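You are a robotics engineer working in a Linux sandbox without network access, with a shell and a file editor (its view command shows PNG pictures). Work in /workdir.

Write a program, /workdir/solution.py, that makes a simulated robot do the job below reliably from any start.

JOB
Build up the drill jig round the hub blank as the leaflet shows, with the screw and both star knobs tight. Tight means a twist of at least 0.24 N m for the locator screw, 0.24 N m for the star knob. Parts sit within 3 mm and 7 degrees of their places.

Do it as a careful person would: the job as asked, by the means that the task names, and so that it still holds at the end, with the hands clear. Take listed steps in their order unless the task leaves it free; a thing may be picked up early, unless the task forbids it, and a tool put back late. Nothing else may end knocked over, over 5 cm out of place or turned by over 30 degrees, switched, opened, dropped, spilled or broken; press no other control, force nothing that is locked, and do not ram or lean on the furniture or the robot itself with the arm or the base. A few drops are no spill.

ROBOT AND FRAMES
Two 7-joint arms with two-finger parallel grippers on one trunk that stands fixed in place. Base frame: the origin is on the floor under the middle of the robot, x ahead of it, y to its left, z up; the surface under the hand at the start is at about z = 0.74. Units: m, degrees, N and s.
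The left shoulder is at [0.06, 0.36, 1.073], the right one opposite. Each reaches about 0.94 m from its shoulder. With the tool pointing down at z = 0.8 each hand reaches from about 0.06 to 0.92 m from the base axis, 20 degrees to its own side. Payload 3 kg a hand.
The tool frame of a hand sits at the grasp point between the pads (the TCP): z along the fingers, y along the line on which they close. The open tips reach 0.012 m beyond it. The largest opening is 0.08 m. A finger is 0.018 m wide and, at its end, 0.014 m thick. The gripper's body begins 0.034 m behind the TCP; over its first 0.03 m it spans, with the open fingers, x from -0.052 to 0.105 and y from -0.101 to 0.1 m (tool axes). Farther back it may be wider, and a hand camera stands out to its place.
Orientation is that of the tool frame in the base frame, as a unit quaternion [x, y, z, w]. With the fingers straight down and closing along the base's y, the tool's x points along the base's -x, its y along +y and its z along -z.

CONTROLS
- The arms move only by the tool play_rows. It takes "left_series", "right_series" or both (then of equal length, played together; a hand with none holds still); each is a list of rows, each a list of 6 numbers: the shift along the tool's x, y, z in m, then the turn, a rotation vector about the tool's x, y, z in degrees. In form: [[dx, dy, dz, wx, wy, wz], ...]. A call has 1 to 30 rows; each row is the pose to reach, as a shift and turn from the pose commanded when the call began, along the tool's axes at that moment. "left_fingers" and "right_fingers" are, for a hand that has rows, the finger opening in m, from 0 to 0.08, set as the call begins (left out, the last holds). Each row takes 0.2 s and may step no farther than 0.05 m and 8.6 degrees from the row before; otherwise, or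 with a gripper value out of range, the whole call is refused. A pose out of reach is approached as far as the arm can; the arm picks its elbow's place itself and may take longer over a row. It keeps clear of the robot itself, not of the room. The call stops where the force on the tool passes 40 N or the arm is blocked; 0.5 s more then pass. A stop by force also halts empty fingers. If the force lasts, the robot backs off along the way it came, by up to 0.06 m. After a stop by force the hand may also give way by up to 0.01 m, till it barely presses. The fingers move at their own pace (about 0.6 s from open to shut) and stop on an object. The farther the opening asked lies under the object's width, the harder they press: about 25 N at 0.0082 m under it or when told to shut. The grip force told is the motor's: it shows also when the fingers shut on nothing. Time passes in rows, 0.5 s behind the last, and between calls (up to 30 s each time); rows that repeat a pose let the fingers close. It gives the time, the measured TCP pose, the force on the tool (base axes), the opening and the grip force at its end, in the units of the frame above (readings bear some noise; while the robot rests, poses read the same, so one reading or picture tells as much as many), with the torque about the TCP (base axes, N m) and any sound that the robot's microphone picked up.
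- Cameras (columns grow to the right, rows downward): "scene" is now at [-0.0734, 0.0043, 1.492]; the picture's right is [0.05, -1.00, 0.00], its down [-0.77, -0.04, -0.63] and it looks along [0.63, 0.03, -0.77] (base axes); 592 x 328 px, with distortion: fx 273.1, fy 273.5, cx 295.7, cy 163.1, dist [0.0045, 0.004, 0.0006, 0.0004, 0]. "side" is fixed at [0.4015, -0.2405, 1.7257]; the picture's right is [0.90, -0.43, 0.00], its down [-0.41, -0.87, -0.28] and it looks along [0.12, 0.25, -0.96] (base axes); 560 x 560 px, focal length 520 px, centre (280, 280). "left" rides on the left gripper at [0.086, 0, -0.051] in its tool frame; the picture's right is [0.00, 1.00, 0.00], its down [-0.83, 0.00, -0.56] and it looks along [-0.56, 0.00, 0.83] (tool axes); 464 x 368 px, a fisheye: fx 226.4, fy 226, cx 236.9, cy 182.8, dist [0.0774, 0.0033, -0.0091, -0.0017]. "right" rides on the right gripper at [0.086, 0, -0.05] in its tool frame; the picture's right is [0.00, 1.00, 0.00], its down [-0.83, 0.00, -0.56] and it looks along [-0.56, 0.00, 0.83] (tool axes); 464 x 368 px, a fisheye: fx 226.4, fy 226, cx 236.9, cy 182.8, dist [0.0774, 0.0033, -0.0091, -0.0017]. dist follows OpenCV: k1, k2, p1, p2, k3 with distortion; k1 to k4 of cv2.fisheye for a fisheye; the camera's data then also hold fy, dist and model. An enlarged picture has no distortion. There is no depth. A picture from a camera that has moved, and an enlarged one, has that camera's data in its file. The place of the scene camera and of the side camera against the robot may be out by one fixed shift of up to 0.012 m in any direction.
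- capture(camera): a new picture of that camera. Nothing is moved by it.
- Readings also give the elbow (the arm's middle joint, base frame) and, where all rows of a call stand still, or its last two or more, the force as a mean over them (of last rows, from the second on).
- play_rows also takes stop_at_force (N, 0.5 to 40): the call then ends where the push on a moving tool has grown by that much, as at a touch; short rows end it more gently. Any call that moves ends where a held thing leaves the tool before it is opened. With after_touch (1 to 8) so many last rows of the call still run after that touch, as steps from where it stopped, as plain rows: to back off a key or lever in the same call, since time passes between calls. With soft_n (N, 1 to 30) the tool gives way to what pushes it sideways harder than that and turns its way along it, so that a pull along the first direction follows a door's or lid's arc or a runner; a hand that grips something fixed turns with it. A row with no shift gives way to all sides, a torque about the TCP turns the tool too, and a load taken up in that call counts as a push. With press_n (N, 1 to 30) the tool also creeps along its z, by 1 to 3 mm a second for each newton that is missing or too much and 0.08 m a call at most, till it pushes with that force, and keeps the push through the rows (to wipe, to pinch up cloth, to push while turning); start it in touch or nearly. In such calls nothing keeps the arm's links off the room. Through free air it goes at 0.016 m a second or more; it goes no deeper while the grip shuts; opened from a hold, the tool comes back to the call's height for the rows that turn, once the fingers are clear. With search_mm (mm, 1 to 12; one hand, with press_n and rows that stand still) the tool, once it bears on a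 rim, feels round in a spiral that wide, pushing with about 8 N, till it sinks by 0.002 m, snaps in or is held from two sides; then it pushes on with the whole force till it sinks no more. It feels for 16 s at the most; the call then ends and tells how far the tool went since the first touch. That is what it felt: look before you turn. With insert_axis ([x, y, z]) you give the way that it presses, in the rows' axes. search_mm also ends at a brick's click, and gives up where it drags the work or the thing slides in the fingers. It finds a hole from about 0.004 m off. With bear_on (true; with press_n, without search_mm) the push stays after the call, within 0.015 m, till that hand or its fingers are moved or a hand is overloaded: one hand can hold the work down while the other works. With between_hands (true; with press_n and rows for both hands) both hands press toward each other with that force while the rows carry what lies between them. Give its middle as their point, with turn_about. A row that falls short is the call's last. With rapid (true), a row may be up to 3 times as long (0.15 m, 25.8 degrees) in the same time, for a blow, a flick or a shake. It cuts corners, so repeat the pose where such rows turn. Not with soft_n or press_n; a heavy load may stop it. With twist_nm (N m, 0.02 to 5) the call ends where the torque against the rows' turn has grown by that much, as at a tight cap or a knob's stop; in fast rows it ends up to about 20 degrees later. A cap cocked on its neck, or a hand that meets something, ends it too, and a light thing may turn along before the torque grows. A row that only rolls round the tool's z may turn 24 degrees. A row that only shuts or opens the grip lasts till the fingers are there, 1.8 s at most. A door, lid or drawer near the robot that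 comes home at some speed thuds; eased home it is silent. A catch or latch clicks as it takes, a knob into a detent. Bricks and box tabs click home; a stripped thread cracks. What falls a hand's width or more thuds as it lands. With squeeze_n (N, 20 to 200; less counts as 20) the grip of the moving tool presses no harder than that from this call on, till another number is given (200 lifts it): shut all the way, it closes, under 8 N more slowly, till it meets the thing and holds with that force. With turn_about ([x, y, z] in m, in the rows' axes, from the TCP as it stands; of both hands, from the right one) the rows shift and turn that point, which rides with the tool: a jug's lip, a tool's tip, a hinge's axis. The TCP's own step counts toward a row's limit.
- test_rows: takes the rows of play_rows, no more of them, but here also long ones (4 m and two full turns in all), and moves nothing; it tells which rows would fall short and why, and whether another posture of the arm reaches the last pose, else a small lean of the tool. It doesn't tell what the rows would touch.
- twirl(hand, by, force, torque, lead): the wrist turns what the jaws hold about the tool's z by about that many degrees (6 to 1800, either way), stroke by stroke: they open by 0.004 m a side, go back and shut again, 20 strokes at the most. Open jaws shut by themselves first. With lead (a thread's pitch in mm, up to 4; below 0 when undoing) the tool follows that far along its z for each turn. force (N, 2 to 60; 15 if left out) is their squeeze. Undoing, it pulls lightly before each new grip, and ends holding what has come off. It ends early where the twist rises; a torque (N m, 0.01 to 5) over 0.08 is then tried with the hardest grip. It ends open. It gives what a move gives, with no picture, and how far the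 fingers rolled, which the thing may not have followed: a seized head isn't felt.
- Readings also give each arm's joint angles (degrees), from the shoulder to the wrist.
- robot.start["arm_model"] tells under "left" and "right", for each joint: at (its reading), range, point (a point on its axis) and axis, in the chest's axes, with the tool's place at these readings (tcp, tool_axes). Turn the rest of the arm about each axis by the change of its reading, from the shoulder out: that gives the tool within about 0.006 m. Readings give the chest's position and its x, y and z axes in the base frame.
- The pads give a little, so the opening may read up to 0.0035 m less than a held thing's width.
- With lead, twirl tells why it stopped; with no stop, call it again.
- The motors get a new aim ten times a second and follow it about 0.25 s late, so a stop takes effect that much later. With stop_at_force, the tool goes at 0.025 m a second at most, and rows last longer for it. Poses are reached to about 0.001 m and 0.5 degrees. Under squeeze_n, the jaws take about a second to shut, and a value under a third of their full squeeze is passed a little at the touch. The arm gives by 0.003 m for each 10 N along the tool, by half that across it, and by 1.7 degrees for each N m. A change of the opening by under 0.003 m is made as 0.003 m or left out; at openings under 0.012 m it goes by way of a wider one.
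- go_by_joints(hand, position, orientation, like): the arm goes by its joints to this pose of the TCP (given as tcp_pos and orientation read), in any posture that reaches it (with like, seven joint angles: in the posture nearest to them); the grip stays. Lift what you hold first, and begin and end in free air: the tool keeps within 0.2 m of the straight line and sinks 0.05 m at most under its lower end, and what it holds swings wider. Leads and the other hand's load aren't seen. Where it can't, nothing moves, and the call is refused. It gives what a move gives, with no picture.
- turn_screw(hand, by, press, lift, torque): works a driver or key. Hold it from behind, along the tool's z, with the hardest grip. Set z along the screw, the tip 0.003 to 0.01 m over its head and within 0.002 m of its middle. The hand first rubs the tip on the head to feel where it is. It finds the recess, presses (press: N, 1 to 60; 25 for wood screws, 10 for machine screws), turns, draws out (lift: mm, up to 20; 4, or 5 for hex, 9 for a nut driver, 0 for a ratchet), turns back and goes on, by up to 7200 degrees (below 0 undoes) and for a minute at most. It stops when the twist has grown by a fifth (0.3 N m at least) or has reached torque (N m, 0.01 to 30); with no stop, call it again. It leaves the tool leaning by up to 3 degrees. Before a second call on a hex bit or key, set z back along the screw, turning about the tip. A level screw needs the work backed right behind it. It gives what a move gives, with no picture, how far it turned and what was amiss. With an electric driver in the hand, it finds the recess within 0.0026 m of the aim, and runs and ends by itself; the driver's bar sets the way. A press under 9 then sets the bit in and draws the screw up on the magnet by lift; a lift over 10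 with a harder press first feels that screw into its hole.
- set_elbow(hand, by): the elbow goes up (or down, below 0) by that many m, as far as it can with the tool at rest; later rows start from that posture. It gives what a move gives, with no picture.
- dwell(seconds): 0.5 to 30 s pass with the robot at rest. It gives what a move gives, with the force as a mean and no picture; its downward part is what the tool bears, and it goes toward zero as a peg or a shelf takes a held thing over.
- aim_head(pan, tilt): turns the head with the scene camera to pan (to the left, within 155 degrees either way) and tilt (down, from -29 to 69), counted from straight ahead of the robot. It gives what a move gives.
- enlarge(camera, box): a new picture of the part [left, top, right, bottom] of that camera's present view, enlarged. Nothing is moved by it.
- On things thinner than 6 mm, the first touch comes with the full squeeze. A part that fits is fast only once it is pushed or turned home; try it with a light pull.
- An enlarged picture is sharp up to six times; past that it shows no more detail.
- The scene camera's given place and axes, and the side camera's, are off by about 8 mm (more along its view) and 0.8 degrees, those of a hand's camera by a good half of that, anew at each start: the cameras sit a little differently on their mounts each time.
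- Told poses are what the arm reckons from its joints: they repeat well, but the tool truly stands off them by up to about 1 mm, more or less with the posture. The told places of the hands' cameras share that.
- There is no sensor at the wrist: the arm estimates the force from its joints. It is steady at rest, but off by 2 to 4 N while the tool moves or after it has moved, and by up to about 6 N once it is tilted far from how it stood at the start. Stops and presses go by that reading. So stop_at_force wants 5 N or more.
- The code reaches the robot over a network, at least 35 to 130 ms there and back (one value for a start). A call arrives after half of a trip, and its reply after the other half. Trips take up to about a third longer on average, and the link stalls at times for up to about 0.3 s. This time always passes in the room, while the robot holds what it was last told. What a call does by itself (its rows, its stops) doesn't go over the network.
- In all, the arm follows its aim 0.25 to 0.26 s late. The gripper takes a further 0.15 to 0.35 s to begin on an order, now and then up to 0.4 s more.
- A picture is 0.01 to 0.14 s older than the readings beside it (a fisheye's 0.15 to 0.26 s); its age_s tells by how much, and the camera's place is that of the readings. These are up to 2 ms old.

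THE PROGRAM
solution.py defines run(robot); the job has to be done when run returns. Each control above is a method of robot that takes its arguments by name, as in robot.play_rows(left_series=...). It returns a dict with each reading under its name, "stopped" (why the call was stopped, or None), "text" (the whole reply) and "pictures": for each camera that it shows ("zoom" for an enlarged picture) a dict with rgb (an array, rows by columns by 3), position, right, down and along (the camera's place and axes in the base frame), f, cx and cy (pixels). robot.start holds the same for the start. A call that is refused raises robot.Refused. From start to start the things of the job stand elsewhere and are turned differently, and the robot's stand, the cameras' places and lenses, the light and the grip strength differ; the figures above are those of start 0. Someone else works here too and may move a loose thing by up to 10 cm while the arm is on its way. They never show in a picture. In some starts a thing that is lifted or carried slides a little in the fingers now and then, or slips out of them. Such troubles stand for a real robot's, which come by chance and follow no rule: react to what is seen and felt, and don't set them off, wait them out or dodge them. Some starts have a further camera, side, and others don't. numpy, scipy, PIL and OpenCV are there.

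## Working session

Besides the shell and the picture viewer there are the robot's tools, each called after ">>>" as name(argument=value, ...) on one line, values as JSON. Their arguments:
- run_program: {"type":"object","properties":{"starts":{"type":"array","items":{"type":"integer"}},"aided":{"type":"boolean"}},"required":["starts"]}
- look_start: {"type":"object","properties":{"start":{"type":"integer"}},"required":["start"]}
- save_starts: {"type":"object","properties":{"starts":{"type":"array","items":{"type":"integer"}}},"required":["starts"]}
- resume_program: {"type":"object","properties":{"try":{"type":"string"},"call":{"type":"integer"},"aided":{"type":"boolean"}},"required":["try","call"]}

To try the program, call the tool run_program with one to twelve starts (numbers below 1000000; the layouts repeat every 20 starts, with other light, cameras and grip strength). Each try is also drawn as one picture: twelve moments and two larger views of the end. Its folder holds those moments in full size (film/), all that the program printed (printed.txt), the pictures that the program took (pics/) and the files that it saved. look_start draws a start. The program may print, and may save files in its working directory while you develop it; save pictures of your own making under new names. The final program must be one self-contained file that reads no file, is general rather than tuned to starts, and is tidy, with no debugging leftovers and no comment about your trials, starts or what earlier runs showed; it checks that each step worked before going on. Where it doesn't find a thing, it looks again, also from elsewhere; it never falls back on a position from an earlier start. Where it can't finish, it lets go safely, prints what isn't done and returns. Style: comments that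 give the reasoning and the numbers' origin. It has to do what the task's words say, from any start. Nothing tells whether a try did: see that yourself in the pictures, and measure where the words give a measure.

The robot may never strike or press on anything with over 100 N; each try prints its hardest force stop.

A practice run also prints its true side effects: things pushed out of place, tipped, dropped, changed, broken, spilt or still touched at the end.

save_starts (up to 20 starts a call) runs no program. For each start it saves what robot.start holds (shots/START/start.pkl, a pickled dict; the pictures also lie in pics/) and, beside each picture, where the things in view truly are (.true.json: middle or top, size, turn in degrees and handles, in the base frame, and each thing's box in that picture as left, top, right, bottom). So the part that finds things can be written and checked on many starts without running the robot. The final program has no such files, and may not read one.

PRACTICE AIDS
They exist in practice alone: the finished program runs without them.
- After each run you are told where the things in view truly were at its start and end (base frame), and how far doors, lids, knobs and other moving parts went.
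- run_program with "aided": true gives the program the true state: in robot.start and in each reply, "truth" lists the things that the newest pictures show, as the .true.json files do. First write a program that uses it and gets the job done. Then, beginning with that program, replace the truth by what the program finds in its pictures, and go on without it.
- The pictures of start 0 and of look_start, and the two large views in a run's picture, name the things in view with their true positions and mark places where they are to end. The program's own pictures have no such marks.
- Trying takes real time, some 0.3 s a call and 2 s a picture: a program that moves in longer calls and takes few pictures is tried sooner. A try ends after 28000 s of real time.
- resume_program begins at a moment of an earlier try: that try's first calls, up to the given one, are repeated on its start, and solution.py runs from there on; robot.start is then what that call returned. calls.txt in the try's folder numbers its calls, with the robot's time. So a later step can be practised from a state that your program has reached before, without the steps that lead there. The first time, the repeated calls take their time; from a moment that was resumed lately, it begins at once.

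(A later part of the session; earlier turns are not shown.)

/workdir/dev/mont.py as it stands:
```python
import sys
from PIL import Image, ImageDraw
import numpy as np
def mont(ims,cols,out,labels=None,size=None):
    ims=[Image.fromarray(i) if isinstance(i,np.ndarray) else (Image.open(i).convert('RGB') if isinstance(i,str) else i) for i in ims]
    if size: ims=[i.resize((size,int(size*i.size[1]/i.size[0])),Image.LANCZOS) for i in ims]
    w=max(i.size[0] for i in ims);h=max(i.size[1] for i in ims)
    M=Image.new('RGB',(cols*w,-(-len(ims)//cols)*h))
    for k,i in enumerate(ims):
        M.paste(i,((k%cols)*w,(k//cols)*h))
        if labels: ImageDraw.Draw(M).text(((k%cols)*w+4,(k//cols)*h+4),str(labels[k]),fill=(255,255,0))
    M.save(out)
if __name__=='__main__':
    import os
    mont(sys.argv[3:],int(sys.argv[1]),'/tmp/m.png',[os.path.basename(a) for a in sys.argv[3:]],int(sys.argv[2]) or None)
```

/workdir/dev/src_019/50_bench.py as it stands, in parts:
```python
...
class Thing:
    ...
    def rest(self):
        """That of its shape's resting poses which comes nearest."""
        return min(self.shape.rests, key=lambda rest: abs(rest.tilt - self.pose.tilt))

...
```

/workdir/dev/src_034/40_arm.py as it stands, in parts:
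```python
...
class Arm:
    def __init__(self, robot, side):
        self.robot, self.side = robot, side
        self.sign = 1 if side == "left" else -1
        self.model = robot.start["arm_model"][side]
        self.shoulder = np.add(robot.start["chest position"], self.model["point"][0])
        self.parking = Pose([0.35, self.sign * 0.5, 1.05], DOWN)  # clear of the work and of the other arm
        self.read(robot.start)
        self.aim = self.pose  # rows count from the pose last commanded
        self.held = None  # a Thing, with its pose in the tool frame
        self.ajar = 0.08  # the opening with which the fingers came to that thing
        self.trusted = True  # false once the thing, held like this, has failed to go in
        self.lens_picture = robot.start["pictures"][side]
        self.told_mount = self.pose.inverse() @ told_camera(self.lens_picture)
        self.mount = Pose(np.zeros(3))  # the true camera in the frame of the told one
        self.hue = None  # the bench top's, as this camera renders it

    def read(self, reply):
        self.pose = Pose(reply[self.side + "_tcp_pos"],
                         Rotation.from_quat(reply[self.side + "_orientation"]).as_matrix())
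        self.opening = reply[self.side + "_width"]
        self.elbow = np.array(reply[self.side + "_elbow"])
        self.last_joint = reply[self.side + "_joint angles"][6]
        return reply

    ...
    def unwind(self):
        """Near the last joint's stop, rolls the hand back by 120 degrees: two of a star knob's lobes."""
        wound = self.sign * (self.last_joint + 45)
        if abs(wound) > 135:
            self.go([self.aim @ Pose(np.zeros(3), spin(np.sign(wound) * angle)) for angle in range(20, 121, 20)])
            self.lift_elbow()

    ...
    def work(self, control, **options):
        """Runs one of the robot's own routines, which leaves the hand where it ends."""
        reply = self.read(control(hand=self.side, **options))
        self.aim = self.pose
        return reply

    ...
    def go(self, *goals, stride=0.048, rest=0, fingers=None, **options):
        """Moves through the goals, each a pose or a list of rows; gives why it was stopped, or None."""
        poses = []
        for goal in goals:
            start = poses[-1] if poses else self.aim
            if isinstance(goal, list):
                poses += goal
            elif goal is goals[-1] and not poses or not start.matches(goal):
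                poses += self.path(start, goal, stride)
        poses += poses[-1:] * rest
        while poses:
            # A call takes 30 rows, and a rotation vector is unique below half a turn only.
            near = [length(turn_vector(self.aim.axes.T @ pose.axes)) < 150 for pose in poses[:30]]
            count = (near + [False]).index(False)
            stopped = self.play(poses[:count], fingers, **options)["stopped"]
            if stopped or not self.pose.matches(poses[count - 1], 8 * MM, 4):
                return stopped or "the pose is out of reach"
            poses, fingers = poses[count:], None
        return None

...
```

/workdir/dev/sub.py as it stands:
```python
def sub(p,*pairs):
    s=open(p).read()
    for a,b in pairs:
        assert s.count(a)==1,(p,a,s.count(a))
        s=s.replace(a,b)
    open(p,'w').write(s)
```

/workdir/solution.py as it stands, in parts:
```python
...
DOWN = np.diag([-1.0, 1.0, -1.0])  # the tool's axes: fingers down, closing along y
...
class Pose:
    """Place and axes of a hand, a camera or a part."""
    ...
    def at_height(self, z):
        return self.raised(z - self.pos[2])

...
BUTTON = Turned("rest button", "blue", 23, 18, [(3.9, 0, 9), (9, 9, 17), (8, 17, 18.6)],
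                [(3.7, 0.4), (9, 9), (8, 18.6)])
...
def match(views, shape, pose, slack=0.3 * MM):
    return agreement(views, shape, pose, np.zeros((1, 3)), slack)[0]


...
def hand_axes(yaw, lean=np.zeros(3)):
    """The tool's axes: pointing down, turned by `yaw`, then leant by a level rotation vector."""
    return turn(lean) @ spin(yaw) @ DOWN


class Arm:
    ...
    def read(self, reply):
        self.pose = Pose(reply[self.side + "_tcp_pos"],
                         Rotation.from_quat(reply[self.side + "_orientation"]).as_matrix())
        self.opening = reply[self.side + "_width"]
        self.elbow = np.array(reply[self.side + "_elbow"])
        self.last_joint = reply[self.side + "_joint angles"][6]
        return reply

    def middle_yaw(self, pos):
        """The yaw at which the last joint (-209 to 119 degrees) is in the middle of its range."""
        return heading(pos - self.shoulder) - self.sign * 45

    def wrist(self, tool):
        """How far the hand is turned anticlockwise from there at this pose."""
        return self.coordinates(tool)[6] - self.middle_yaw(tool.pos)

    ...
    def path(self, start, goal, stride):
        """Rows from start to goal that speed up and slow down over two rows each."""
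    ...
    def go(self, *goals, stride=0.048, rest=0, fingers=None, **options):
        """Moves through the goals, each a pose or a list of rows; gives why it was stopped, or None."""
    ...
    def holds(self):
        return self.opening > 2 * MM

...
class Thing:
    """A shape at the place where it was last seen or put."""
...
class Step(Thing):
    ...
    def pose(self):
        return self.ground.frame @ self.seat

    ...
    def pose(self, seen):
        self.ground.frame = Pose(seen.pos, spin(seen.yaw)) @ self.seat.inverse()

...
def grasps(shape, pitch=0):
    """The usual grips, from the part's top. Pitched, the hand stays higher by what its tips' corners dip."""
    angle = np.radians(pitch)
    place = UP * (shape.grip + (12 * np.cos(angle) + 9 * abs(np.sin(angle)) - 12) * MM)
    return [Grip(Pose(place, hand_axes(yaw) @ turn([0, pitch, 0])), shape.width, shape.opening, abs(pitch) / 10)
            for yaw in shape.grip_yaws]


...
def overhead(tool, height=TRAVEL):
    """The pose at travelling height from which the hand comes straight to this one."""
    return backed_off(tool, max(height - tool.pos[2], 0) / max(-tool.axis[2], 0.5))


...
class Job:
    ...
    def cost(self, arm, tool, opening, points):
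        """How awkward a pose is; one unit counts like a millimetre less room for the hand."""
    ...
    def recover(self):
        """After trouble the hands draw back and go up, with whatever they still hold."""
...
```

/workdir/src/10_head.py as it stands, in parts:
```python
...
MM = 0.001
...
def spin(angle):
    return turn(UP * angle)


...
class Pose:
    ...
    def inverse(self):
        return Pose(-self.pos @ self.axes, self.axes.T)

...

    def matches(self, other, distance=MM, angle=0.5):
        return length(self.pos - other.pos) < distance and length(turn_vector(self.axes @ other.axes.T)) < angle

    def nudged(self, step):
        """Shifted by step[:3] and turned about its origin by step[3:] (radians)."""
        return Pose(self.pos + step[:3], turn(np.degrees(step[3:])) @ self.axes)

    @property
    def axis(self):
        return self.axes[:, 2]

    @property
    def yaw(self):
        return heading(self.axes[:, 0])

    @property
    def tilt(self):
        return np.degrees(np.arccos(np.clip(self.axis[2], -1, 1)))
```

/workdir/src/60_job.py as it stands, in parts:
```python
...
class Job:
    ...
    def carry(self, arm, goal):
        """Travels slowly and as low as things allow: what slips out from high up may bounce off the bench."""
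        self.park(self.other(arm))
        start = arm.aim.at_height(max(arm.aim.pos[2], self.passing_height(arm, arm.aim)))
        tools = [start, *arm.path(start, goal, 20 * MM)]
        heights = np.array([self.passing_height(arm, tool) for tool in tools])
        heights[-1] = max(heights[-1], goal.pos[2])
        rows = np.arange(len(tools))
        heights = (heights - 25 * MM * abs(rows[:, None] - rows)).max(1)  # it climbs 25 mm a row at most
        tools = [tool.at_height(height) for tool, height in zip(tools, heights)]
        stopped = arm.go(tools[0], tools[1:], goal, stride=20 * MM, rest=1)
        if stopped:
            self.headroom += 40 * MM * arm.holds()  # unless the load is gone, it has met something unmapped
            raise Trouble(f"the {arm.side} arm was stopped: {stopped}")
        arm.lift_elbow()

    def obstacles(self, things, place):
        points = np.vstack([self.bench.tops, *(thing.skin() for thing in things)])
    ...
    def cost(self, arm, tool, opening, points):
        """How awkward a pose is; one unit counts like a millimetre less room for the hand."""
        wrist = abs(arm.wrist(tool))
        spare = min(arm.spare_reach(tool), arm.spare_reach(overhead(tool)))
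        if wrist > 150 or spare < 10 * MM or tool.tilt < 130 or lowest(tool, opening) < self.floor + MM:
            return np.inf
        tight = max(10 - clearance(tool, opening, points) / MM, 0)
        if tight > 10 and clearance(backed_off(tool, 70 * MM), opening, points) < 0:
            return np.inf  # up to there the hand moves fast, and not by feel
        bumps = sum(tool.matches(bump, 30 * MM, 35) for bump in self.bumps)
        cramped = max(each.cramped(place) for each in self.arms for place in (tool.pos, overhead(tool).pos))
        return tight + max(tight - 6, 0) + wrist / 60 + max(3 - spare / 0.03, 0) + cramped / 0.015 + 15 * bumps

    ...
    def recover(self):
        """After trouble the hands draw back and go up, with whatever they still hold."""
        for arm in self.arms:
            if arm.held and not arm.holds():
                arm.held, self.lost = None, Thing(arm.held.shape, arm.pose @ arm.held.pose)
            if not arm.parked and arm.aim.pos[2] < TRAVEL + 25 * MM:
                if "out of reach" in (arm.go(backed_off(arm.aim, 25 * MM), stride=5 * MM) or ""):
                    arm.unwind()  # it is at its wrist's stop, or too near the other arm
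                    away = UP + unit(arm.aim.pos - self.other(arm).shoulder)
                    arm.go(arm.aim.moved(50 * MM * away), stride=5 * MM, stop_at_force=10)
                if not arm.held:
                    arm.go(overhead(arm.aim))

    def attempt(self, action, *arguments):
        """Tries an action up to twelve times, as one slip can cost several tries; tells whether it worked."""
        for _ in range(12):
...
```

```bash
cd /workdir; cat dev/core.py; cat dev/main.py; cat dev/ed.py; cat dev/x9.py | head -60
```

```text
import glob,pickle,sys
sys.path.insert(0,'/workdir/dev')
for _f in sorted(glob.glob('/workdir/src/*.py')): exec(compile(open(_f).read(),_f,'exec'))
from mont import mont
np.set_printoptions(suppress=True,linewidth=200,precision=4)
def draw(view,items,scale=1):
    im=cv2.resize(view.rgb,None,fx=scale,fy=scale,interpolation=cv2.INTER_CUBIC).copy()
    for shape,pose in items:
        for u in view.outline(shape,pose)[1]:
            cv2.circle(im,tuple(np.round(((u+0.5)*scale-0.5)*16).astype(int)),16,(0,255,0) if getattr(shape,'paint','')!='steel' else (255,0,0),-1,cv2.LINE_AA,4)
    return im
def ortho(view,c,z,half,px):
    s=np.arange(-half,half,px); X,Y=np.meshgrid(-s,-s,indexing='ij')
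    P=np.stack([c[0]+X,c[1]+Y,np.full_like(X,z)],-1)
    return sample(view.rgb,view.project(P))
def pack(v,tag=''):
    return dict(tag=tag,hue=v.hue,side=v.side,pic=dict(rgb=v.rgb,position=v.told.pos,right=v.told.axes[:,0],down=v.told.axes[:,1],along=v.told.axes[:,2],f=v.focal[0],fy=v.focal[1],cx=v.centre[0],cy=v.centre[1],dist=v.bend,model='fisheye' if v.bend is not None else None),tool=(v.tool.pos,v.tool.axes),opening=v.opening,mount=((v.told.inverse()@v.pose).pos,(v.told.inverse()@v.pose).axes))
def unpack(d,mount=None):
    v=View(d['pic'],d.get('side','left'),mount or Pose(*d['mount']),Pose(*d['tool']),d['opening'],d['hue'] if d.get('hue') is not None else bench_hue(d['pic']['rgb'])); v.tag=d['tag']; return v
NOTES=[]
def note(tag,views,things,fit):
    """dev only: overlay pictures"""
    import os
    os.makedirs('ov',exist_ok=True)
    for v in views:
        n=len(NOTES); NOTES.append(pack(v,tag))
        NOTES[-1]['things']=[(t.shape.name,t.pose.pos,t.pose.axes) for t in things]
        NOTES[-1]['blockers']=[(t.shape.name,t.pose.pos,t.pose.axes) for t in v.blockers]
        pickle.dump(NOTES[-1],open(f'ov/{n:03d}.pkl','wb'))
        cv2.imwrite(f'ov/{n:03d}_{tag}.jpg',draw(v,things)[...,::-1])
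        print(f'   [{n}] {tag} fit {fit:.2f}',[(t.pose.pos.round(4).tolist(),round(t.pose.yaw,1)) for t in things])
SHAPES={s.name:s for s in list(globals().values()) if isinstance(s,Shape)}
def layout_of(robot):
    T=pickle.load(open('/workdir/alltruth.pkl','rb'))
    now=np.array([t['centre'] for t in robot.start['truth']])
    return min(T,key=lambda k:np.linalg.norm(now[:,None]-np.array([t['centre'] for t in T[k]]),axis=2).min(1).sum()),T
def load_notes(run):
    out=[]
    for f in sorted(glob.glob(f'/workdir/runs/{run}/ov/*.pkl')):
        d=pickle.load(open(f,'rb')); v=unpack(d)
        v.things=[Thing(SHAPES[n],Pose(p,a)) for n,p,a in d['things']]
        v.blockers=[Thing(SHAPES[n],Pose(p,a)) for n,p,a in d['blockers']]
        v.n=int(f[-7:-4]); out.append(v)
    return out
def bright(im,g=0.6): return (255*(im/255.)**g).astype(np.uint8)
class Timed:
    """dev only: real time per control, and the non-reading lines of replies"""
    def __init__(s,r): s.r=r; s.start=r.start; s.Refused=r.Refused; s.T={}; s.last=None; s.t=0
    def __getattr__(s,n):
        import time
        def f(**k):
            t=time.time(); rep=getattr(s.r,n)(**k); e=s.T.setdefault(n,[0,0]); e[0]+=1; e[1]+=time.time()-t
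            if n in('twirl','turn_screw','set_elbow') or k.get('search_mm') or k.get('press_n') or (rep.get('stopped') and 'as much as was asked' not in rep['stopped']) or 'sound' in rep.get('text','') or 'short' in rep.get('text','') or 'reach' in rep.get('text',''):
                import re
                print('   >>',n,rep.get('t'),rep.get('stopped'),'|',' / '.join(l for l in rep['text'].split('\n') if not re.match(r'(left_|right_|chest|t:|head pan)',l))[:700])
            s.t=rep.get('t',s.t)
            if 'truth' in rep: s.last=rep['truth']
            return rep
        return f
def load_start(s):
    f=glob.glob(f'/workdir/runs/00[89]_start{100+s}/views.pkl')[0]
    return [unpack(d) for d in pickle.load(open(f,'rb'))]
def load_cal(s):
    M=pickle.load(open('/workdir/dev/mounts.pkl','rb')); V=load_start(s)
    for v in V:
        side=v.tag.split()[0] if ' ' in v.tag else 'left'
        v.side=side; v.pose=v.told@Pose(*M[s,side][:2])
    return V,Pose(*M[s,'right'][2:])
def truth_things(s):
    T=pickle.load(open('/workdir/alltruth.pkl','rb'))
    return [Thing(SHAPES[t['name']],Pose([*t['centre'][:2],t['foot_top_z'][0]],spin(t['yaw']+(90 if t['name'] in('jig base','bush plate') else 0)))) for t in T[s%20]]
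def found_things(s):
    return [Thing(SHAPES[n],Pose(p,a)) for n,p,a in pickle.load(open('/workdir/dev/found.pkl','rb'))[s]]
class Pk(pickle.Pickler):
    def persistent_id(s,o):
        if isinstance(o,type) and globals().get(o.__name__) is o and o.__module__==Pose.__module__: return ('c',o.__name__)
        if isinstance(o,Shape): return ('s',o.name)
        if isinstance(o,Timed): return ('r',)
def load_job(path,robot):
    class U(pickle.Unpickler):
        def persistent_load(s,p): return globals()[p[1]] if p[0]=='c' else SHAPES[p[1]] if p[0]=='s' else robot
    job=U(open(path,'rb')).load()
    if job.bench and not hasattr(job.bench,'own'): job.bench.own=np.ones(job.bench.area.shape,bool)
    import os
    S=pickle.load(open(sorted(glob.glob(os.path.dirname(path).replace('/state','')+'/survey*.pkl') or glob.glob(os.environ.get('HUE','/workdir/runs/024_start810')+'/survey014.pkl'))[0],'rb'))
    for a in job.arms:
        if not hasattr(a,'hue'): a.hue=bench_hue([d for d in S if d['side']==a.side][0]['pic']['rgb'])
    for s in job.steps:
        if not hasattr(s,'handicaps'): s.handicaps=0
    job.rack.yaws,job.rack.handicaps=(0,180,90,270),(0,100,200,200)
    if robot:
        for a in job.arms: a.read(robot.start)
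    return job
def true_of(robot,shape): return [{k:v for k,v in t.items() if k in('centre','yaw','tilt')} for t in robot.last or [] if t['name']==shape.name]
def brief(t): return (t.shape.name[:9],*t.middle.round(3).tolist(),round(t.pose.tilt))
def dev_run(robot,body):
    """dev only: log to a file, overlay every match outside the surveys"""
    import time,traceback,os
    global match,identify,close_fit,still_there
    out=sys.stdout; sys.stdout=open('log.txt','w',buffering=1); t0=time.time()
    robot=Timed(robot); m0,i0,c0,s0=match,identify,close_fit,still_there
    def m(views,shape,pose,slack=0.3*MM):
        f=m0(views,shape,pose,slack)
        name=sys._getframe(2 if sys._getframe(1).f_code.co_name=='locate' else 1).f_code.co_name
        if views and name not in('likeness','sightings','still_there'): note(name,views[-1:],[Thing(shape,pose)],f)
        return f
    def i(views,missing,*a,**k):
        r=i0(views,missing,*a,**k)
        print(f'   identified {len(r)} of {len(missing)}',[brief(t) for t in r]); return r
    def c(views,guess,floor):
        t=time.time(); score,part=c0(views,guess,floor)
        print('   examined guess',brief(guess),'->',brief(part),f'{score:.2f} {time.time()-t:.0f}s; truth',true_of(robot,part.shape))
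        note('examine',views,[part],score); return score,part
    def st(views,part):
        r=s0(views,part)
        if not r: print('   gone',brief(part))
        return r
    match,identify,close_fit,still_there=m,i,c,st
    def trace(cls,name,before=None,after=None):
        f0=getattr(cls,name)
        def f(*a,**k):
            if before: before(*a,**k)
            r=f0(*a,**k)
            if after: after(r,*a,**k)
            return r
        f.__name__=name
        setattr(cls,name,f)
    r0=Arm.read
    def rd(a,rep):
        a.force=np.array(rep[a.side+'_force']); a.joints=np.array(rep[a.side+'_joint angles']).round(); return r0(a,rep)
    Arm.read=rd
    def at(job,action,*a):
        n=sum(v[0] for v in robot.T.values()); print('==',action.__name__,*[x.shape.name for x in a if hasattr(x,'shape')],'call',n,'t',robot.t,*[x.joints for x in job.arms])
        os.makedirs('state',exist_ok=True); Pk(open(f'state/{n:03d}.pkl','wb')).dump(job)
    trace(Job,'attempt',at)
    trace(Job,'survey',None,lambda r,j:(pickle.dump([pack(v,'survey') for v in r],open(f'survey{len(NOTES):03d}.pkl','wb')),Pk(open(f'survey{len(NOTES):03d}.job','wb')).dump(j),print('   surveyed',len(NOTES),'lost',j.lost and brief(j.lost),'real',round(time.time()-t0))))
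    trace(Job,'close_in',lambda j,arm,part,grip,**k:print(f'   take {arm.side} {brief(part)} hand {arm.coordinates(part.pose@grip.tool)[3:].round()} tool {(grip.tool.pos/MM).round(1)} holdtilt {grip.tool.tilt:.0f} width {grip.width/MM:.1f} handicap {grip.handicap:.1f}'))
    trace(Job,'set_down',lambda j,arm:print('   set down',arm.held.shape.name),lambda r,j,arm:print('   set down at',brief(j.loose[-1])))
    trace(Job,'hand_over',lambda j,arm:print('   hand over',arm.held.shape.name),lambda r,j,arm:print('   handed over',[a.joints for a in j.arms]))
    trace(Job,'calibrate',None,lambda r,j,arm:print('   calibrated',arm.side,r))
    trace(Job,'lower',None,lambda r,j,arm,goal,e:print('   down',(arm.pose.pos-goal.pos)/MM,arm.force))
    trace(Job,'screw_down',lambda j,arm,s,goal:print('   twirl from',arm.side,arm.joints,round(arm.wrist(arm.pose))),lambda r,j,arm,s,goal:print('   turned to',(arm.pose.pos-goal.pos)/MM,arm.joints))
    trace(Arm,'work',None,lambda r,a,c,**k:print('      now at',a.pose.pos,a.joints))
    trace(Job,'seated',None,lambda r,j,arm,s,reach:print('   seated',r,((Pose(NOTES[-2]['things'][0][1]).pos-s.pose.pos)/MM).round(1)))
    trace(Arm,'search',lambda a:print('   search from',a.pose.pos))
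    trace(Arm,'seize',None,lambda r,a,p,w:print('   seized',a.held.pose.pos/MM,round(a.held.pose.tilt,1),a.opening))
    trace(Arm,'see_held',None,lambda r,a:print('   held',a.held.pose.pos/MM,round(a.held.pose.tilt,1),a.opening))
    try: body(robot)
    except Exception: traceback.print_exc(file=sys.stdout)
    print('real',time.time()-t0,robot.T)
    sys.stdout=out
    print(''.join(l for l in open('log.txt') if l.startswith(('Setback','Traceback','Not done','The jig')))[:1200])
_run=run
def run(robot):
    dev_run(robot,_run)
import sys,re; sys.path.insert(0,'/workdir/dev')
from sub import sub
def between(P,a,b,new):
    s=open(P).read(); i=s.index(a); j=s.index(b,i) if b else len(s); open(P,'w').write(s[:i]+new+s[j:])
H,S,V,A,B,J=['/workdir/src/'+n for n in('10_head.py','20_shapes.py','30_vision.py','40_arm.py','50_bench.py','60_job.py')]
def body(robot):
    job=load_job('/workdir/runs/030_start914/state/120.pkl',robot); arm=job.arms[0]
    for a in job.arms: a.aim=a.pose
    key=[p for p in job.loose if p.shape is KEY][0]; job.loose.remove(key)
    job.rack.pose=Pose([0.3465,-0.2485,0.7395],spin(82.3))
    arm.held=Thing(KEY,grasps(KEY)[1].tool.inverse()); arm.ajar=KEY.opening
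    print((arm.pose@arm.held.pose).pos,(arm.pose@arm.held.pose).yaw)
    job.attempt(job.tighten,job.steps[2]) and job.attempt(job.return_key)
def run(robot): dev_run(robot,body)
```

View /workdir/runs/035_start1104/film/10_446s.png

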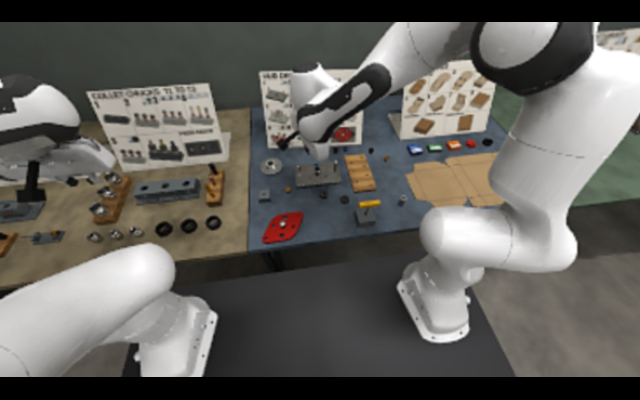

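```bash
cd /workdir; python3 - <<'E'
import pickle,glob
f=sorted(glob.glob('/workdir/shots/*/start.pkl'))[0]
d=pickle.load(open(f,'rb')); print(f); m=d['arm_model']
for s in m:
    print(s); 
    for k,v in m[s].items(): print('  ',k,v)
E
cat > dev/y1.py <<'E'
def run(robot):
    import pickle,glob,re
    print('START',robot.start['text'][:1500]); print(list(robot.start.keys()))
    S=pickle.load(open(sorted(glob.glob('/workdir/shots/*/start.pkl'))[0],'rb'))
    robot.start.setdefault('arm_model',S['arm_model'])
    robot.start['pictures']=S['pictures']
    arm=Arm(robot,'right')
    def show(tag,rep=None):
        rep=rep or robot.dwell(seconds=0.5); arm.read(rep)
        print(tag,rep.get('stopped'),arm.pose.pos.round(3),round(arm.pose.yaw),rep['right_joint angles'],arm.elbow,'wrist',round(arm.wrist(arm.pose)),'|',' / '.join(l for l in rep['text'].split('\n') if not re.match(r'(left_|right_|chest|t:|head pan)',l))[:600])
    show('now')
    def tests():
        for hole in ([0.517,-0.121],[0.517,-0.059]):
            for yaw in range(-120,150,30):
                goal=Pose([*hole,0.83],hand_axes(yaw))
                rows=arm.rows(arm.path(arm.aim,goal,0.02))[:30]
                try: r=robot.test_rows(right_series=rows); print('  test',hole,yaw,round(arm.wrist(goal)),r['text'][:330].replace('\n',' / '))
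                except Exception as e: print('  test',hole,yaw,'refused',e)
    tests()
    show('elbow',robot.set_elbow(hand='right',by=0.3))
    tests()
    goal=overhead(Pose(arm.aim.pos,hand_axes(arm.middle_yaw(arm.aim.pos))))
    print(arm.go(overhead(arm.aim))); show('up')
    try:
        show('joints',robot.go_by_joints(hand='right',position=goal.pos.tolist(),orientation=Rotation.from_matrix(goal.axes).as_quat().tolist(),like=S['right_joint angles']))
    except Exception as e: print('refused',e)
    arm.aim=arm.pose
    tests()
E
(cat src/*.py dev/y1.py) > solution.py
```

```text
/workdir/shots/0/start.pkl
left
   at [16.27, -4.19, 6.93, 137.52, 0.76, 46.76, 22.8]
   range [[-164.0, 164.0], [-99.0, 99.0], [-164.0, 164.0], [6.0, 174.0], [-164.0, 164.0], [-33.0, 179.0], [-209.0, 119.0]]
   point [[0.06, 0.36, 0.0], [0.06, 0.36, 0.0], [0.0379, 0.3665, 0.3152], [0.1135, 0.334, 0.3211], [0.4229, 0.2034, 0.1174], [0.4229, 0.2034, 0.1174], [0.5038, 0.1695, 0.0102]]
   axis [[0.0, 0.0, -1.0], [0.2802, 0.9599, 0.0], [0.0701, -0.0205, -0.9973], [0.3937, 0.9192, 0.0088], [-0.6706, 0.2807, 0.6867], [0.3854, 0.9227, -0.0008], [0.0023, -0.0001, 1.0]]
   slides [False, False, False, False, False, False, False]
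   tcp [0.5036, 0.1696, -0.0898]
   tool_axes [[-1.0, -0.0022, 0.0023], [-0.0022, 1.0, 0.0001], [-0.0023, 0.0001, -1.0]]
right
   at [5.97, -21.2, 7.05, 149.73, 3.24, 51.29, 10.54]
   range [[-164.0, 164.0], [-99.0, 99.0], [-164.0, 164.0], [6.0, 174.0], [-164.0, 164.0], [-33.0, 179.0], [-209.0, 119.0]]
   point [[0.06, -0.36, 0.0], [0.06, -0.36, 0.0], [-0.0537, -0.3719, 0.2946], [0.0212, -0.3539, 0.3242], [0.3659, -0.2851, 0.1488], [0.3659, -0.2851, 0.1488], [0.4525, -0.2691, 0.042]]
   axis [[0.0, 0.0, 1.0], [-0.104, 0.9946, 0.0], [-0.3597, -0.0376, 0.9323], [-0.217, 0.9752, -0.0444], [0.7681, 0.1425, -0.6243], [-0.1827, 0.9832, -0.0003], [0.0014, -0.0001, -1.0]]
   slides [False, False, False, False, False, False, False]
   tcp [0.4527, -0.2691, -0.058]
   tool_axes [[-1.0, 0.0003, -0.0014], [0.0003, 1.0, -0.0001], [0.0014, -0.0001, -1.0]]
```

>>> resume_program(try="035_start1104", call=179)

```text
start 1104: the program ran to its end; ended at 422 s after 59 calls; force stops 0; side effects: jig rest is still touched; picture: runs/036_start1104/film.png
truly, at the start (base frame, m): jig base middle [0.535, -0.09, 0.783], turned -90.0 degrees; centre locator middle [0.329, -0.078, 0.753], turned 103.0 degrees; rest button middle [0.66, -0.014, 0.749], turned -117.0 degrees; rest button middle [0.661, -0.234, 0.749], turned 126.0 degrees; rest button middle [0.496, -0.413, 0.749], turned -172.0 degrees; hub blank middle [0.611, 0.096, 0.754], turned 16.0 degrees; bush plate middle [0.318, 0.063, 0.759], turned -58.0 degrees; spacer sleeve middle [0.66, -0.122, 0.761], turned 125.0 degrees; spacer sleeve middle [0.354, -0.383, 0.761], turned -31.0 degrees; large drill bush middle [0.66, -0.189, 0.751], turned 70.0 degrees; large drill bush middle [0.633,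 -0.343, 0.751], turned -26.0 degrees; small drill bush middle [0.577, -0.393, 0.751], turned 106.0 degrees; small drill bush middle [0.471, 0.035, 0.751], turned -75.0 degrees; locator screw middle [0.374, -0.263, 0.761], turned 167.0 degrees; star knob middle [0.43, -0.098, 0.751], turned 39.0 degrees; star knob middle [0.395, -0.174, 0.751], turned 121.0 degrees
truly, at the end (base frame, m): jig base middle [0.535, -0.09, 0.783], turned -90.0 degrees; centre locator middle [0.535, -0.09, 0.77], turned 142.0 degrees; rest button middle [0.517, -0.059, 0.972], turned 154.0 degrees; rest button middle [0.661, -0.234, 0.749], turned 126.0 degrees; rest button middle [0.571, -0.09, 0.76], turned 148.0 degrees; hub blank middle [0.611, 0.096, 0.754], turned 16.0 degrees; bush plate middle [0.318, 0.063, 0.759], turned -58.0 degrees; spacer sleeve middle [0.66, -0.122, 0.761], turned 125.0 degrees; spacer sleeve middle [0.354, -0.383, 0.761], turned -31.0 degrees; large drill bush middle [0.66, -0.189, 0.751], turned 70.0 degrees; large drill bush middle [0.633, -0.343, 0.751], turned -26.0 degrees; small drill bush middle [0.577, -0.393, 0.751], turned 106.0 degrees; small drill bush middle [0.471, 0.035, 0.751], turned -75.0 degrees; locator screw middle [0.535, -0.09, 0.77], turned 163.0 degrees; star knob middle [0.43, -0.098, 0.751], turned 39.0 degrees; star knob middle [0.395, -0.174, 0.751], turned 121.0 degrees
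ld fall short: row 24, 25, 26 (row 24: joint 1, 7 at its end (1 is at the shoulder); short by 0.003 m and 186.0 degrees; another posture of the arm reaches the last pose)
None
up None [ 0.517 -0.06   0.985] 111 [152.1, -12.2, -117.5, 124.6, -13.3, 50.5, 111.7] [ 0.1859 -0.3442  1.3742] wrist -147 | stops so far: 2
refused it found no way there; nothing moved
  test [0.517, -0.121] -120 167 right hand would fall short: row 23, 24, 25, 26, 27, 28, 29, 30 (row 23: joint 1, 7 at its end (1 is at the shoulder); short by 0.003 m and 171.0 degrees; another posture of the arm reaches the last pose)
  test [0.517, -0.121] -90 -163 right hand would fall short: row 5, 6, 7, 8, 9, 10, 11 (row 5: joint 1, 7 at its end (1 is at the shoulder); short by 0.014 m and 2.0 degrees; another posture of the arm reaches the last pose)
  test [0.517, -0.121] -60 -133 every row is in reach
  test [0.517, -0.121] -30 -103 every row is in reach
  test [0.517, -0.121] 0 -73 every row is in reach
  test [0.517, -0.121] 30 -43 every row is in reach
  test [0.517, -0.121] 60 -13 every row is in reach
  test [0.517, -0.121] 90 17 every row is in reach
  test [0.517, -0.121] 120 47 right hand would fall short: row 24, 25, 26 (row 24: joint 1, 7 at its end (1 is at the shoulder); short by 0.004 m and 175.0 degrees; another posture of the arm reaches the last pose)
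  test [0.517, -0.059] -120 162 right hand would fall short: row 23, 24, 25, 26, 27, 28, 29, 30 (row 23: joint 1, 7 at its end (1 is at the shoulder); short by 0.003 m and 179.0 degrees; another posture of the arm reaches the last pose)
  test [0.517, -0.059] -90 -168 right hand would fall short: row 4, 5, 6, 7, 8, 9, 10 (row 4: joint 1, 7 at its end (1 is at the shoulder); short by 0.021 m and 3.0 degrees; another posture of the arm reaches the last pose)
  test [0.517, -0.059] -60 -138 right hand would fall short: row 8, 9, 10 (row 8: joint 1, 7 at its end (1 is at the shoulder); short by 0.011 m and 1.0 degrees; another posture of the arm reaches the last pose)
  test [0.517, -0.059] -30 -108 every row is in reach
  test [0.517, -0.059] 0 -78 every row is in reach
  test [0.517, -0.059] 30 -48 every row is in reach
  test [0.517, -0.059] 60 -18 every row is in reach
  test [0.517, -0.059] 90 12 every row is in reach
  test [0.517, -0.059] 120 42 right hand would fall short: row 24, 25, 26 (row 24: joint 1, 7 at its end (1 is at the shoulder); short by 0.004 m and 186.0 degrees; another posture of the arm reaches the last pose)
```

```bash
cd /workdir; cat src/*.py > solution.py; cut -c1-260 runs/036_start1104/printed.txt | grep -v "^  test" | head -50; grep "^  test" runs/036_start1104/printed.txt | head -40 | cut -c1-200
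```

```text
START t: 414.6
left_tcp_pos: [0.3494, 0.4994, 1.0507]
left_orientation: [-0.001, 1.0, 0.002, 0.0]
left_force: [-0.2, -0.6, -0.1]
left_wrist_torque: [0.16, 0.1, 0.12]
left_width: 0.0344
left_finger_force: 0.1
left_joint angles: [-19.5, -41.1, -5.8, 159.0, -4.6, 62.0, -21.7]
left_elbow: [-0.0799, 0.319, 1.365]
right_tcp_pos: [0.5172, -0.0602, 0.9037]
right_orientation: [0.567, 0.824, 0.002, -0.002]
right_force: [-1.7, 0.3, 4.4]
right_wrist_torque: [0.0, -0.13, 0.05]
right_width: 0.0165
right_finger_force: 38.0
right_joint angles: [163.6, -21.4, -130.3, 126.9, -24.2, 41.5, 119.1]
right_elbow: [0.236, -0.346, 1.3481]
right hand out of reach, approached as far as the arm can: row 9 (row 9: joint 1, 7 at its end (1 is at the shoulder); short by 0.009 m and 1.0 degrees)
right joints allow a turn about the tool's z of: [0.0, -350.0]
chest position: [0.0, 0.0, 1.073]
chest axes: [[1.0, 0.0, 0.0], [0.0, 1.0, 0.0], [0.0, 0.0, 1.0]]
head pan, tilt: [-7.9, 55.8]
stops so far: 2
['stopped', 'text', 't', 'left_tcp_pos', 'left_orientation', 'left_force', 'left_wrist_torque', 'left_width', 'left_finger_force', 'left_joint angles', 'left_elbow', 'right_tcp_pos', 'right_orientation', 'right_force', 'right_wrist_torque', 'right_width', 'rig
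now None [ 0.517 -0.06   0.904] 111 [163.6, -21.4, -130.3, 126.9, -24.2, 41.5, 119.1] [ 0.236  -0.346   1.3481] wrist -147 | stops so far: 2
elbow None [ 0.517 -0.06   0.904] 111 [163.6, -21.4, -130.3, 126.9, -24.2, 41.5, 119.1] [ 0.236  -0.346   1.3481] wrist -147 | right hand out of reach, approached as far as the arm can: row 1 / stops so far: 2
None
up None [ 0.517 -0.06   0.985] 111 [152.1, -12.2, -117.5, 124.6, -13.3, 50.5, 111.7] [ 0.1859 -0.3442  1.3742] wrist -147 | stops so far: 2
refused it found no way there; nothing moved
  test [0.517, -0.121] -120 167 right hand would fall short: row 23, 24, 25, 26, 27, 28, 29, 30 (row 23: joint 1, 7 at its end (1 is at the shoulder); short by 0.002 m and 178.0 degrees; another postu
  test [0.517, -0.121] -90 -163 right hand would fall short: row 2, 3, 4, 5, 6, 7 (row 2: joint 1, 7 at its end (1 is at the shoulder); short by 0.019 m and 5.0 degrees; another posture of the arm rea
  test [0.517, -0.121] -60 -133 every row is in reach
  test [0.517, -0.121] -30 -103 every row is in reach
  test [0.517, -0.121] 0 -73 every row is in reach
  test [0.517, -0.121] 30 -43 every row is in reach
  test [0.517, -0.121] 60 -13 every row is in reach
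  test [0.517, -0.121] 90 17 every row is in reach
  test [0.517, -0.121] 120 47 right hand would fall short: row 24, 25, 26 (row 24: joint 1, 7 at its end (1 is at the shoulder); short by 0.003 m and 175.0 degrees; another posture of the arm reaches 
  test [0.517, -0.059] -120 162 right hand would fall short: row 23, 24, 25, 26, 27, 28, 29, 30 (row 23: joint 1, 7 at its end (1 is at the shoulder); short by 0.002 m and 184.0 degrees; another postu
  test [0.517, -0.059] -90 -168 right hand would fall short: row 1, 2, 3, 4, 5, 6 (row 1: joint 1, 7 at its end (1 is at the shoulder); short by 0.006 m and 2.0 degrees; another posture of the arm rea
  test [0.517, -0.059] -60 -138 right hand would fall short: row 3, 4, 5, 6 (row 3: joint 1, 7 at its end (1 is at the shoulder); short by 0.011 m and 1.0 degrees; another posture of the arm reaches t
  test [0.517, -0.059] -30 -108 every row is in reach
  test [0.517, -0.059] 0 -78 every row is in reach
  test [0.517, -0.059] 30 -48 every row is in reach
  test [0.517, -0.059] 60 -18 every row is in reach
  test [0.517, -0.059] 90 12 every row is in reach
  test [0.517, -0.059] 120 42 right hand would fall short: row 24, 25, 26 (row 24: joint 1, 7 at its end (1 is at the shoulder); short by 0.003 m and 186.0 degrees; another posture of the arm reaches 
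  test [0.517, -0.121] -120 167 right hand would fall short: row 23, 24, 25, 26, 27, 28, 29, 30 (row 23: joint 1, 7 at its end (1 is at the shoulder); short by 0.002 m and 178.0 degrees; another postu
  test [0.517, -0.121] -90 -163 right hand would fall short: row 2, 3, 4, 5, 6, 7 (row 2: joint 1, 7 at its end (1 is at the shoulder); short by 0.019 m and 5.0 degrees; another posture of the arm rea
  test [0.517, -0.121] -60 -133 every row is in reach
  test [0.517, -0.121] -30 -103 every row is in reach
  test [0.517, -0.121] 0 -73 every row is in reach
  test [0.517, -0.121] 30 -43 every row is in reach
  test [0.517, -0.121] 60 -13 every row is in reach
  test [0.517, -0.121] 90 17 every row is in reach
  test [0.517, -0.121] 120 47 right hand would fall short: row 24, 25, 26 (row 24: joint 1, 7 at its end (1 is at the shoulder); short by 0.003 m and 175.0 degrees; another posture of the arm reaches 
  test [0.517, -0.059] -120 162 right hand would fall short: row 23, 24, 25, 26, 27, 28, 29, 30 (row 23: joint 1, 7 at its end (1 is at the shoulder); short by 0.002 m and 184.0 degrees; another postu
  test [0.517, -0.059] -90 -168 right hand would fall short: row 1, 2, 3, 4, 5, 6 (row 1: joint 1, 7 at its end (1 is at the shoulder); short by 0.006 m and 2.0 degrees; another posture of the arm rea
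  test [0.517, -0.059] -60 -138 right hand would fall short: row 3, 4, 5, 6 (row 3: joint 1, 7 at its end (1 is at the shoulder); short by 0.011 m and 1.0 degrees; another posture of the arm reaches t
  test [0.517, -0.059] -30 -108 every row is in reach
  test [0.517, -0.059] 0 -78 every row is in reach
  test [0.517, -0.059] 30 -48 every row is in reach
  test [0.517, -0.059] 60 -18 every row is in reach
  test [0.517, -0.059] 90 12 every row is in reach
  test [0.517, -0.059] 120 42 right hand would fall short: row 24, 25, 26 (row 24: joint 1, 7 at its end (1 is at the shoulder); short by 0.003 m and 186.0 degrees; another posture of the arm reaches 
  test [0.517, -0.121] -120 167 right hand would fall short: row 23, 24, 25, 26, 27, 28, 29, 30 (row 23: joint 1, 7 at its end (1 is at the shoulder); short by 0.003 m and 171.0 degrees; another postu
  test [0.517, -0.121] -90 -163 right hand would fall short: row 5, 6, 7, 8, 9, 10, 11 (row 5: joint 1, 7 at its end (1 is at the shoulder); short by 0.014 m and 2.0 degrees; another posture of the ar
  test [0.517, -0.121] -60 -133 every row is in reach
  test [0.517, -0.121] -30 -103 every row is in reach
```

```bash
cd /workdir; grep -h "^==" runs/0[23]*/log.txt | python3 -c "
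import sys,re
n=0;w=0
for l in sys.stdin:
    for a in re.findall(r'\[([^\]]*)\]',l):
        j=[float(x) for x in a.split()]
        if len(j)==7:
            n+=1; w+=abs(j[0])>100
print(n,w)"; for f in runs/0[23]*/log.txt; do c=$(grep "^==" $f | grep -cE "\[ *-?1[0-9][0-9]\."); [ $c -gt 0 ] && echo $f $c; done
cat > dev/y2.py <<'E'
def run(robot):
    import pickle,glob,re
    S=pickle.load(open(sorted(glob.glob('/workdir/shots/*/start.pkl'))[0],'rb'))
    robot.start.setdefault('arm_model',S['arm_model'])
    robot.start['pictures']=S['pictures']
    arm=Arm(robot,'right')
    def show(tag,rep=None):
        rep=rep or robot.dwell(seconds=0.5); arm.read(rep)
        print(tag,rep['t'],rep.get('stopped'),arm.pose.pos.round(3),rep['right_joint angles'],'wrist',round(arm.wrist(arm.pose)))
        return rep
    print(arm.go(overhead(arm.aim))); show('up')
    goal=Pose(arm.shoulder+[0.48,0,0],DOWN).at_height(1.05)
    print(arm.go(goal,rest=1)); show('front')
    rep=show('elbow',robot.set_elbow(hand='right',by=0.3))
    j=list(rep['right_joint angles']); like=[0,0,0,j[3],0,j[5],j[6]]
    try:
        show('joints',robot.go_by_joints(hand='right',position=rep['right_tcp_pos'],orientation=rep['right_orientation'],like=like))
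    except Exception as e: print('refused',e)
    arm.aim=arm.pose
    print(arm.go(Pose([0.517,-0.059,0.985],hand_axes(-69)),Pose([0.517,-0.059,0.86],hand_axes(-69)),rest=1)); show('there')
    print(arm.go(overhead(arm.aim)))
E
(cat src/*.py dev/y2.py) > solution.py
```

```text
944 75
runs/021_start602/log.txt 2
runs/021_start607/log.txt 13
runs/021_start611/log.txt 1
runs/024_start805/log.txt 13
runs/024_start815/log.txt 4
runs/024_start817/log.txt 5
runs/025_start902/log.txt 10
runs/025_start905/log.txt 3
runs/028_start910/log.txt 2
runs/028_start911/log.txt 1
runs/028_start912/log.txt 6
runs/030_start1012/log.txt 13
runs/033_start914/log.txt 1
```

>>> resume_program(try="035_start1104", call=179)

```text
start 1104: the program ran to its end; ended at 433 s after 9 calls; force stops 0; side effects: jig rest is still touched; picture: runs/037_start1104/film.png
truly, at the start (base frame, m): jig base middle [0.535, -0.09, 0.783], turned -90.0 degrees; centre locator middle [0.329, -0.078, 0.753], turned 103.0 degrees; rest button middle [0.66, -0.014, 0.749], turned -117.0 degrees; rest button middle [0.661, -0.234, 0.749], turned 126.0 degrees; rest button middle [0.496, -0.413, 0.749], turned -172.0 degrees; hub blank middle [0.611, 0.096, 0.754], turned 16.0 degrees; bush plate middle [0.318, 0.063, 0.759], turned -58.0 degrees; spacer sleeve middle [0.66, -0.122, 0.761], turned 125.0 degrees; spacer sleeve middle [0.354, -0.383, 0.761], turned -31.0 degrees; large drill bush middle [0.66, -0.189, 0.751], turned 70.0 degrees; large drill bush middle [0.633, -0.343, 0.751], turned -26.0 degrees; small drill bush middle [0.577, -0.393, 0.751], turned 106.0 degrees; small drill bush middle [0.471, 0.035, 0.751], turned -75.0 degrees; locator screw middle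 [0.374, -0.263, 0.761], turned 167.0 degrees; star knob middle [0.43, -0.098, 0.751], turned 39.0 degrees; star knob middle [0.395, -0.174, 0.751], turned 121.0 degrees
truly, at the end (base frame, m): jig base middle [0.535, -0.09, 0.783], turned -90.0 degrees; centre locator middle [0.535, -0.09, 0.77], turned 142.0 degrees; rest button middle [0.518, -0.059, 0.972], turned 154.0 degrees; rest button middle [0.661, -0.234, 0.749], turned 126.0 degrees; rest button middle [0.571, -0.09, 0.76], turned 148.0 degrees; hub blank middle [0.611, 0.096, 0.754], turned 16.0 degrees; bush plate middle [0.318, 0.063, 0.759], turned -58.0 degrees; spacer sleeve middle [0.66, -0.122, 0.761], turned 125.0 degrees; spacer sleeve middle [0.354, -0.383, 0.761], turned -31.0 degrees; large drill bush middle [0.66, -0.189, 0.751], turned 70.0 degrees; large drill bush middle [0.633, -0.343, 0.751], turned -26.0 degrees; small drill bush middle [0.577, -0.393, 0.751], turned 106.0 degrees; small drill bush middle [0.471, 0.035, 0.751], turned -75.0 degrees; locator screw middle [0.535, -0.09, 0.77], turned 163.0 degrees; star knob middle [0.43, -0.098, 0.751], turned 39.0 degrees; star knob middle [0.395, -0.174, 0.751], turned 121.0 degrees
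None
up 417.0 None [ 0.517 -0.061  0.985] [152.0, -12.0, -117.4, 124.7, -13.4, 50.4, 111.8] wrist -147
None
front 421.0 None [ 0.539 -0.36   1.048] [132.0, 14.5, -134.0, 133.1, 12.8, 58.1, -9.6] wrist -45
elbow 421.9 None [ 0.539 -0.36   1.048] [132.0, 14.5, -134.0, 133.1, 12.8, 58.1, -9.6] wrist -45
joints 426.7 None [ 0.54  -0.36   1.048] [0.3, -9.9, -0.5, 133.4, 0.6, 56.9, -0.4] wrist -45
None
there 431.7 None [ 0.518 -0.059  0.86 ] [16.1, 20.1, 16.8, 127.6, -10.7, 33.6, 110.0] wrist -148
None
```

```bash
cd /workdir; python3 - <<'E'
exec(open('/workdir/dev/ed.py').read())
sub(A,('''        self.trusted = True  # false once the thing, held like this, has failed to go in
''','''        self.trusted = True  # false once the thing, held like this, has failed to go in
        self.unreached = []  # the goals of moves that fell short
'''),
('''        self.last_joint = reply[self.side + "_joint angles"][6]
''','''        self.joints = list(reply[self.side + "_joint angles"])
'''),
('''        wound = self.sign * (self.last_joint + 45)
''','''        wound = self.sign * (self.joints[6] + 45)
'''),
('''    @property
    def parked(self):
''','''    def unwind_shoulder(self):
        """Joints 1 and 3 may wind against each other up to their stops, which also uses up the wrist's range.

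        With the hand 0.48 ahead of the shoulder the upper arm stands upright, so that the two
        share one axis and can be turned back with the hand at rest.
        """
        if abs(self.joints[0]) > 90 and not self.go(overhead(self.aim), Pose(self.shoulder + [0.48, 0, 0], DOWN)):
            with contextlib.suppress(self.robot.Refused):  # then nothing has moved, and another yaw has to do
                self.work(self.robot.go_by_joints, position=self.pose.pos.tolist(),
                          orientation=Rotation.from_matrix(self.pose.axes).as_quat().tolist(),
                          like=[0, 0, 0, self.joints[3], 0, *self.joints[5:]])

    @property
    def parked(self):
'''),
('''            if stopped or not self.pose.matches(poses[count - 1], 8 * MM, 4):
                return stopped or "the pose is out of reach"
''','''            if stopped:
                return stopped
            if not self.pose.matches(poses[count - 1], 8 * MM, 4):
                self.unreached.append(poses[-1])
                return "the pose is out of reach"
'''))
sub(J,('''        bumps = sum(tool.matches(bump, 30 * MM, 35) for bump in self.bumps)
''','''        unreached = [goal.at_height(tool.pos[2]) for goal in arm.unreached]
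        bumps = sum(tool.matches(bump, 30 * MM, 35) for bump in self.bumps + unreached)
'''),
('''                if not arm.held:
                    arm.go(overhead(arm.aim))
''','''                if not arm.held:
                    arm.go(overhead(arm.aim))
            if arm.unreached and not arm.parked:
                arm.unwind_shoulder()
'''))
E
sed -n 1,40p src/10_head.py; grep -n "last_joint" src/*.py
```

```text
"""Builds up the hub drill jig as its leaflet shows.

The hand cameras are calibrated on the jig's base, and then find the parts by
their paint and by fitting outlines to the pictures' edges. Each part is taken
by sight, measured again in the fingers, lowered into its seat by feel and seen
there before the next one is fetched. After any trouble the hands draw back,
whatever is lost is sought on the whole bench, and the step is tried again.

Lengths are in metres and angles in degrees unless a name says otherwise.
"""
import copy
import itertools
from functools import cached_property
from typing import NamedTuple

import cv2
import numpy as np
from scipy import ndimage
from scipy.optimize import least_squares
from scipy.spatial.transform import Rotation

MM = 0.001
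TABLE = 0.74  # the bench top, as the task gives it
UP = np.array([0.0, 0.0, 1.0])
DOWN = np.diag([-1.0, 1.0, -1.0])  # the tool's axes: fingers down, closing along y


def turn(vector):
    """Matrix of a rotation vector given in degrees."""
    return Rotation.from_rotvec(vector, degrees=True).as_matrix()


def turn_vector(matrix):
    return Rotation.from_matrix(matrix).as_rotvec(degrees=True)


def spin(angle):
    return turn(UP * angle)
```

```bash
cd /workdir; sed -i 's/^import copy$/import contextlib\nimport copy/' src/10_head.py; python3 dev/lint.py | tail -3
cat > dev/y3.py <<'E'
def run(robot):
    import pickle,glob,re
    S=pickle.load(open(sorted(glob.glob('/workdir/shots/*/start.pkl'))[0],'rb'))
    robot.start.setdefault('arm_model',S['arm_model'])
    robot.start['pictures']=S['pictures']
    job=Job(robot); arm=job.arms[1]; job.base.pose=Pose([0.535,-0.09,0.7395],spin(0))
    arm.held=Thing(BUTTON,grasps(BUTTON)[0].tool.inverse())
    goal=Pose([0.517,-0.059,0.82],hand_axes(-69))
    pts=np.array([[0.5,0,0.74]])
    print('cost before',[round(job.cost(arm,Pose([0.517,-0.059,0.77],hand_axes(y)),0.03,pts),1) for y in (-69,-39,-9)])
    print(arm.go(goal,stride=0.02,rest=1),arm.joints,len(arm.unreached),job.arms[0].parked)
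    job.recover(); print('recovered',arm.pose.pos.round(3),arm.joints,arm.holds(),len(arm.unreached))
    print('cost after',[round(job.cost(arm,Pose([0.517,-0.059,0.77],hand_axes(y)),0.03,pts),1) for y in (-69,-39,-9)])
    print(arm.go(overhead(goal),goal,rest=1),arm.joints)
E
(cat src/*.py dev/y3.py) > solution.py
```

```text
unknown attrs ['Refused', '_replace', 'go_by_joints', 'play_rows', 'set_elbow', 'setter', 'start', 'suppress', 'turn_screw', 'twirl', 'x']
never used []
long lines [] lines 1996
```

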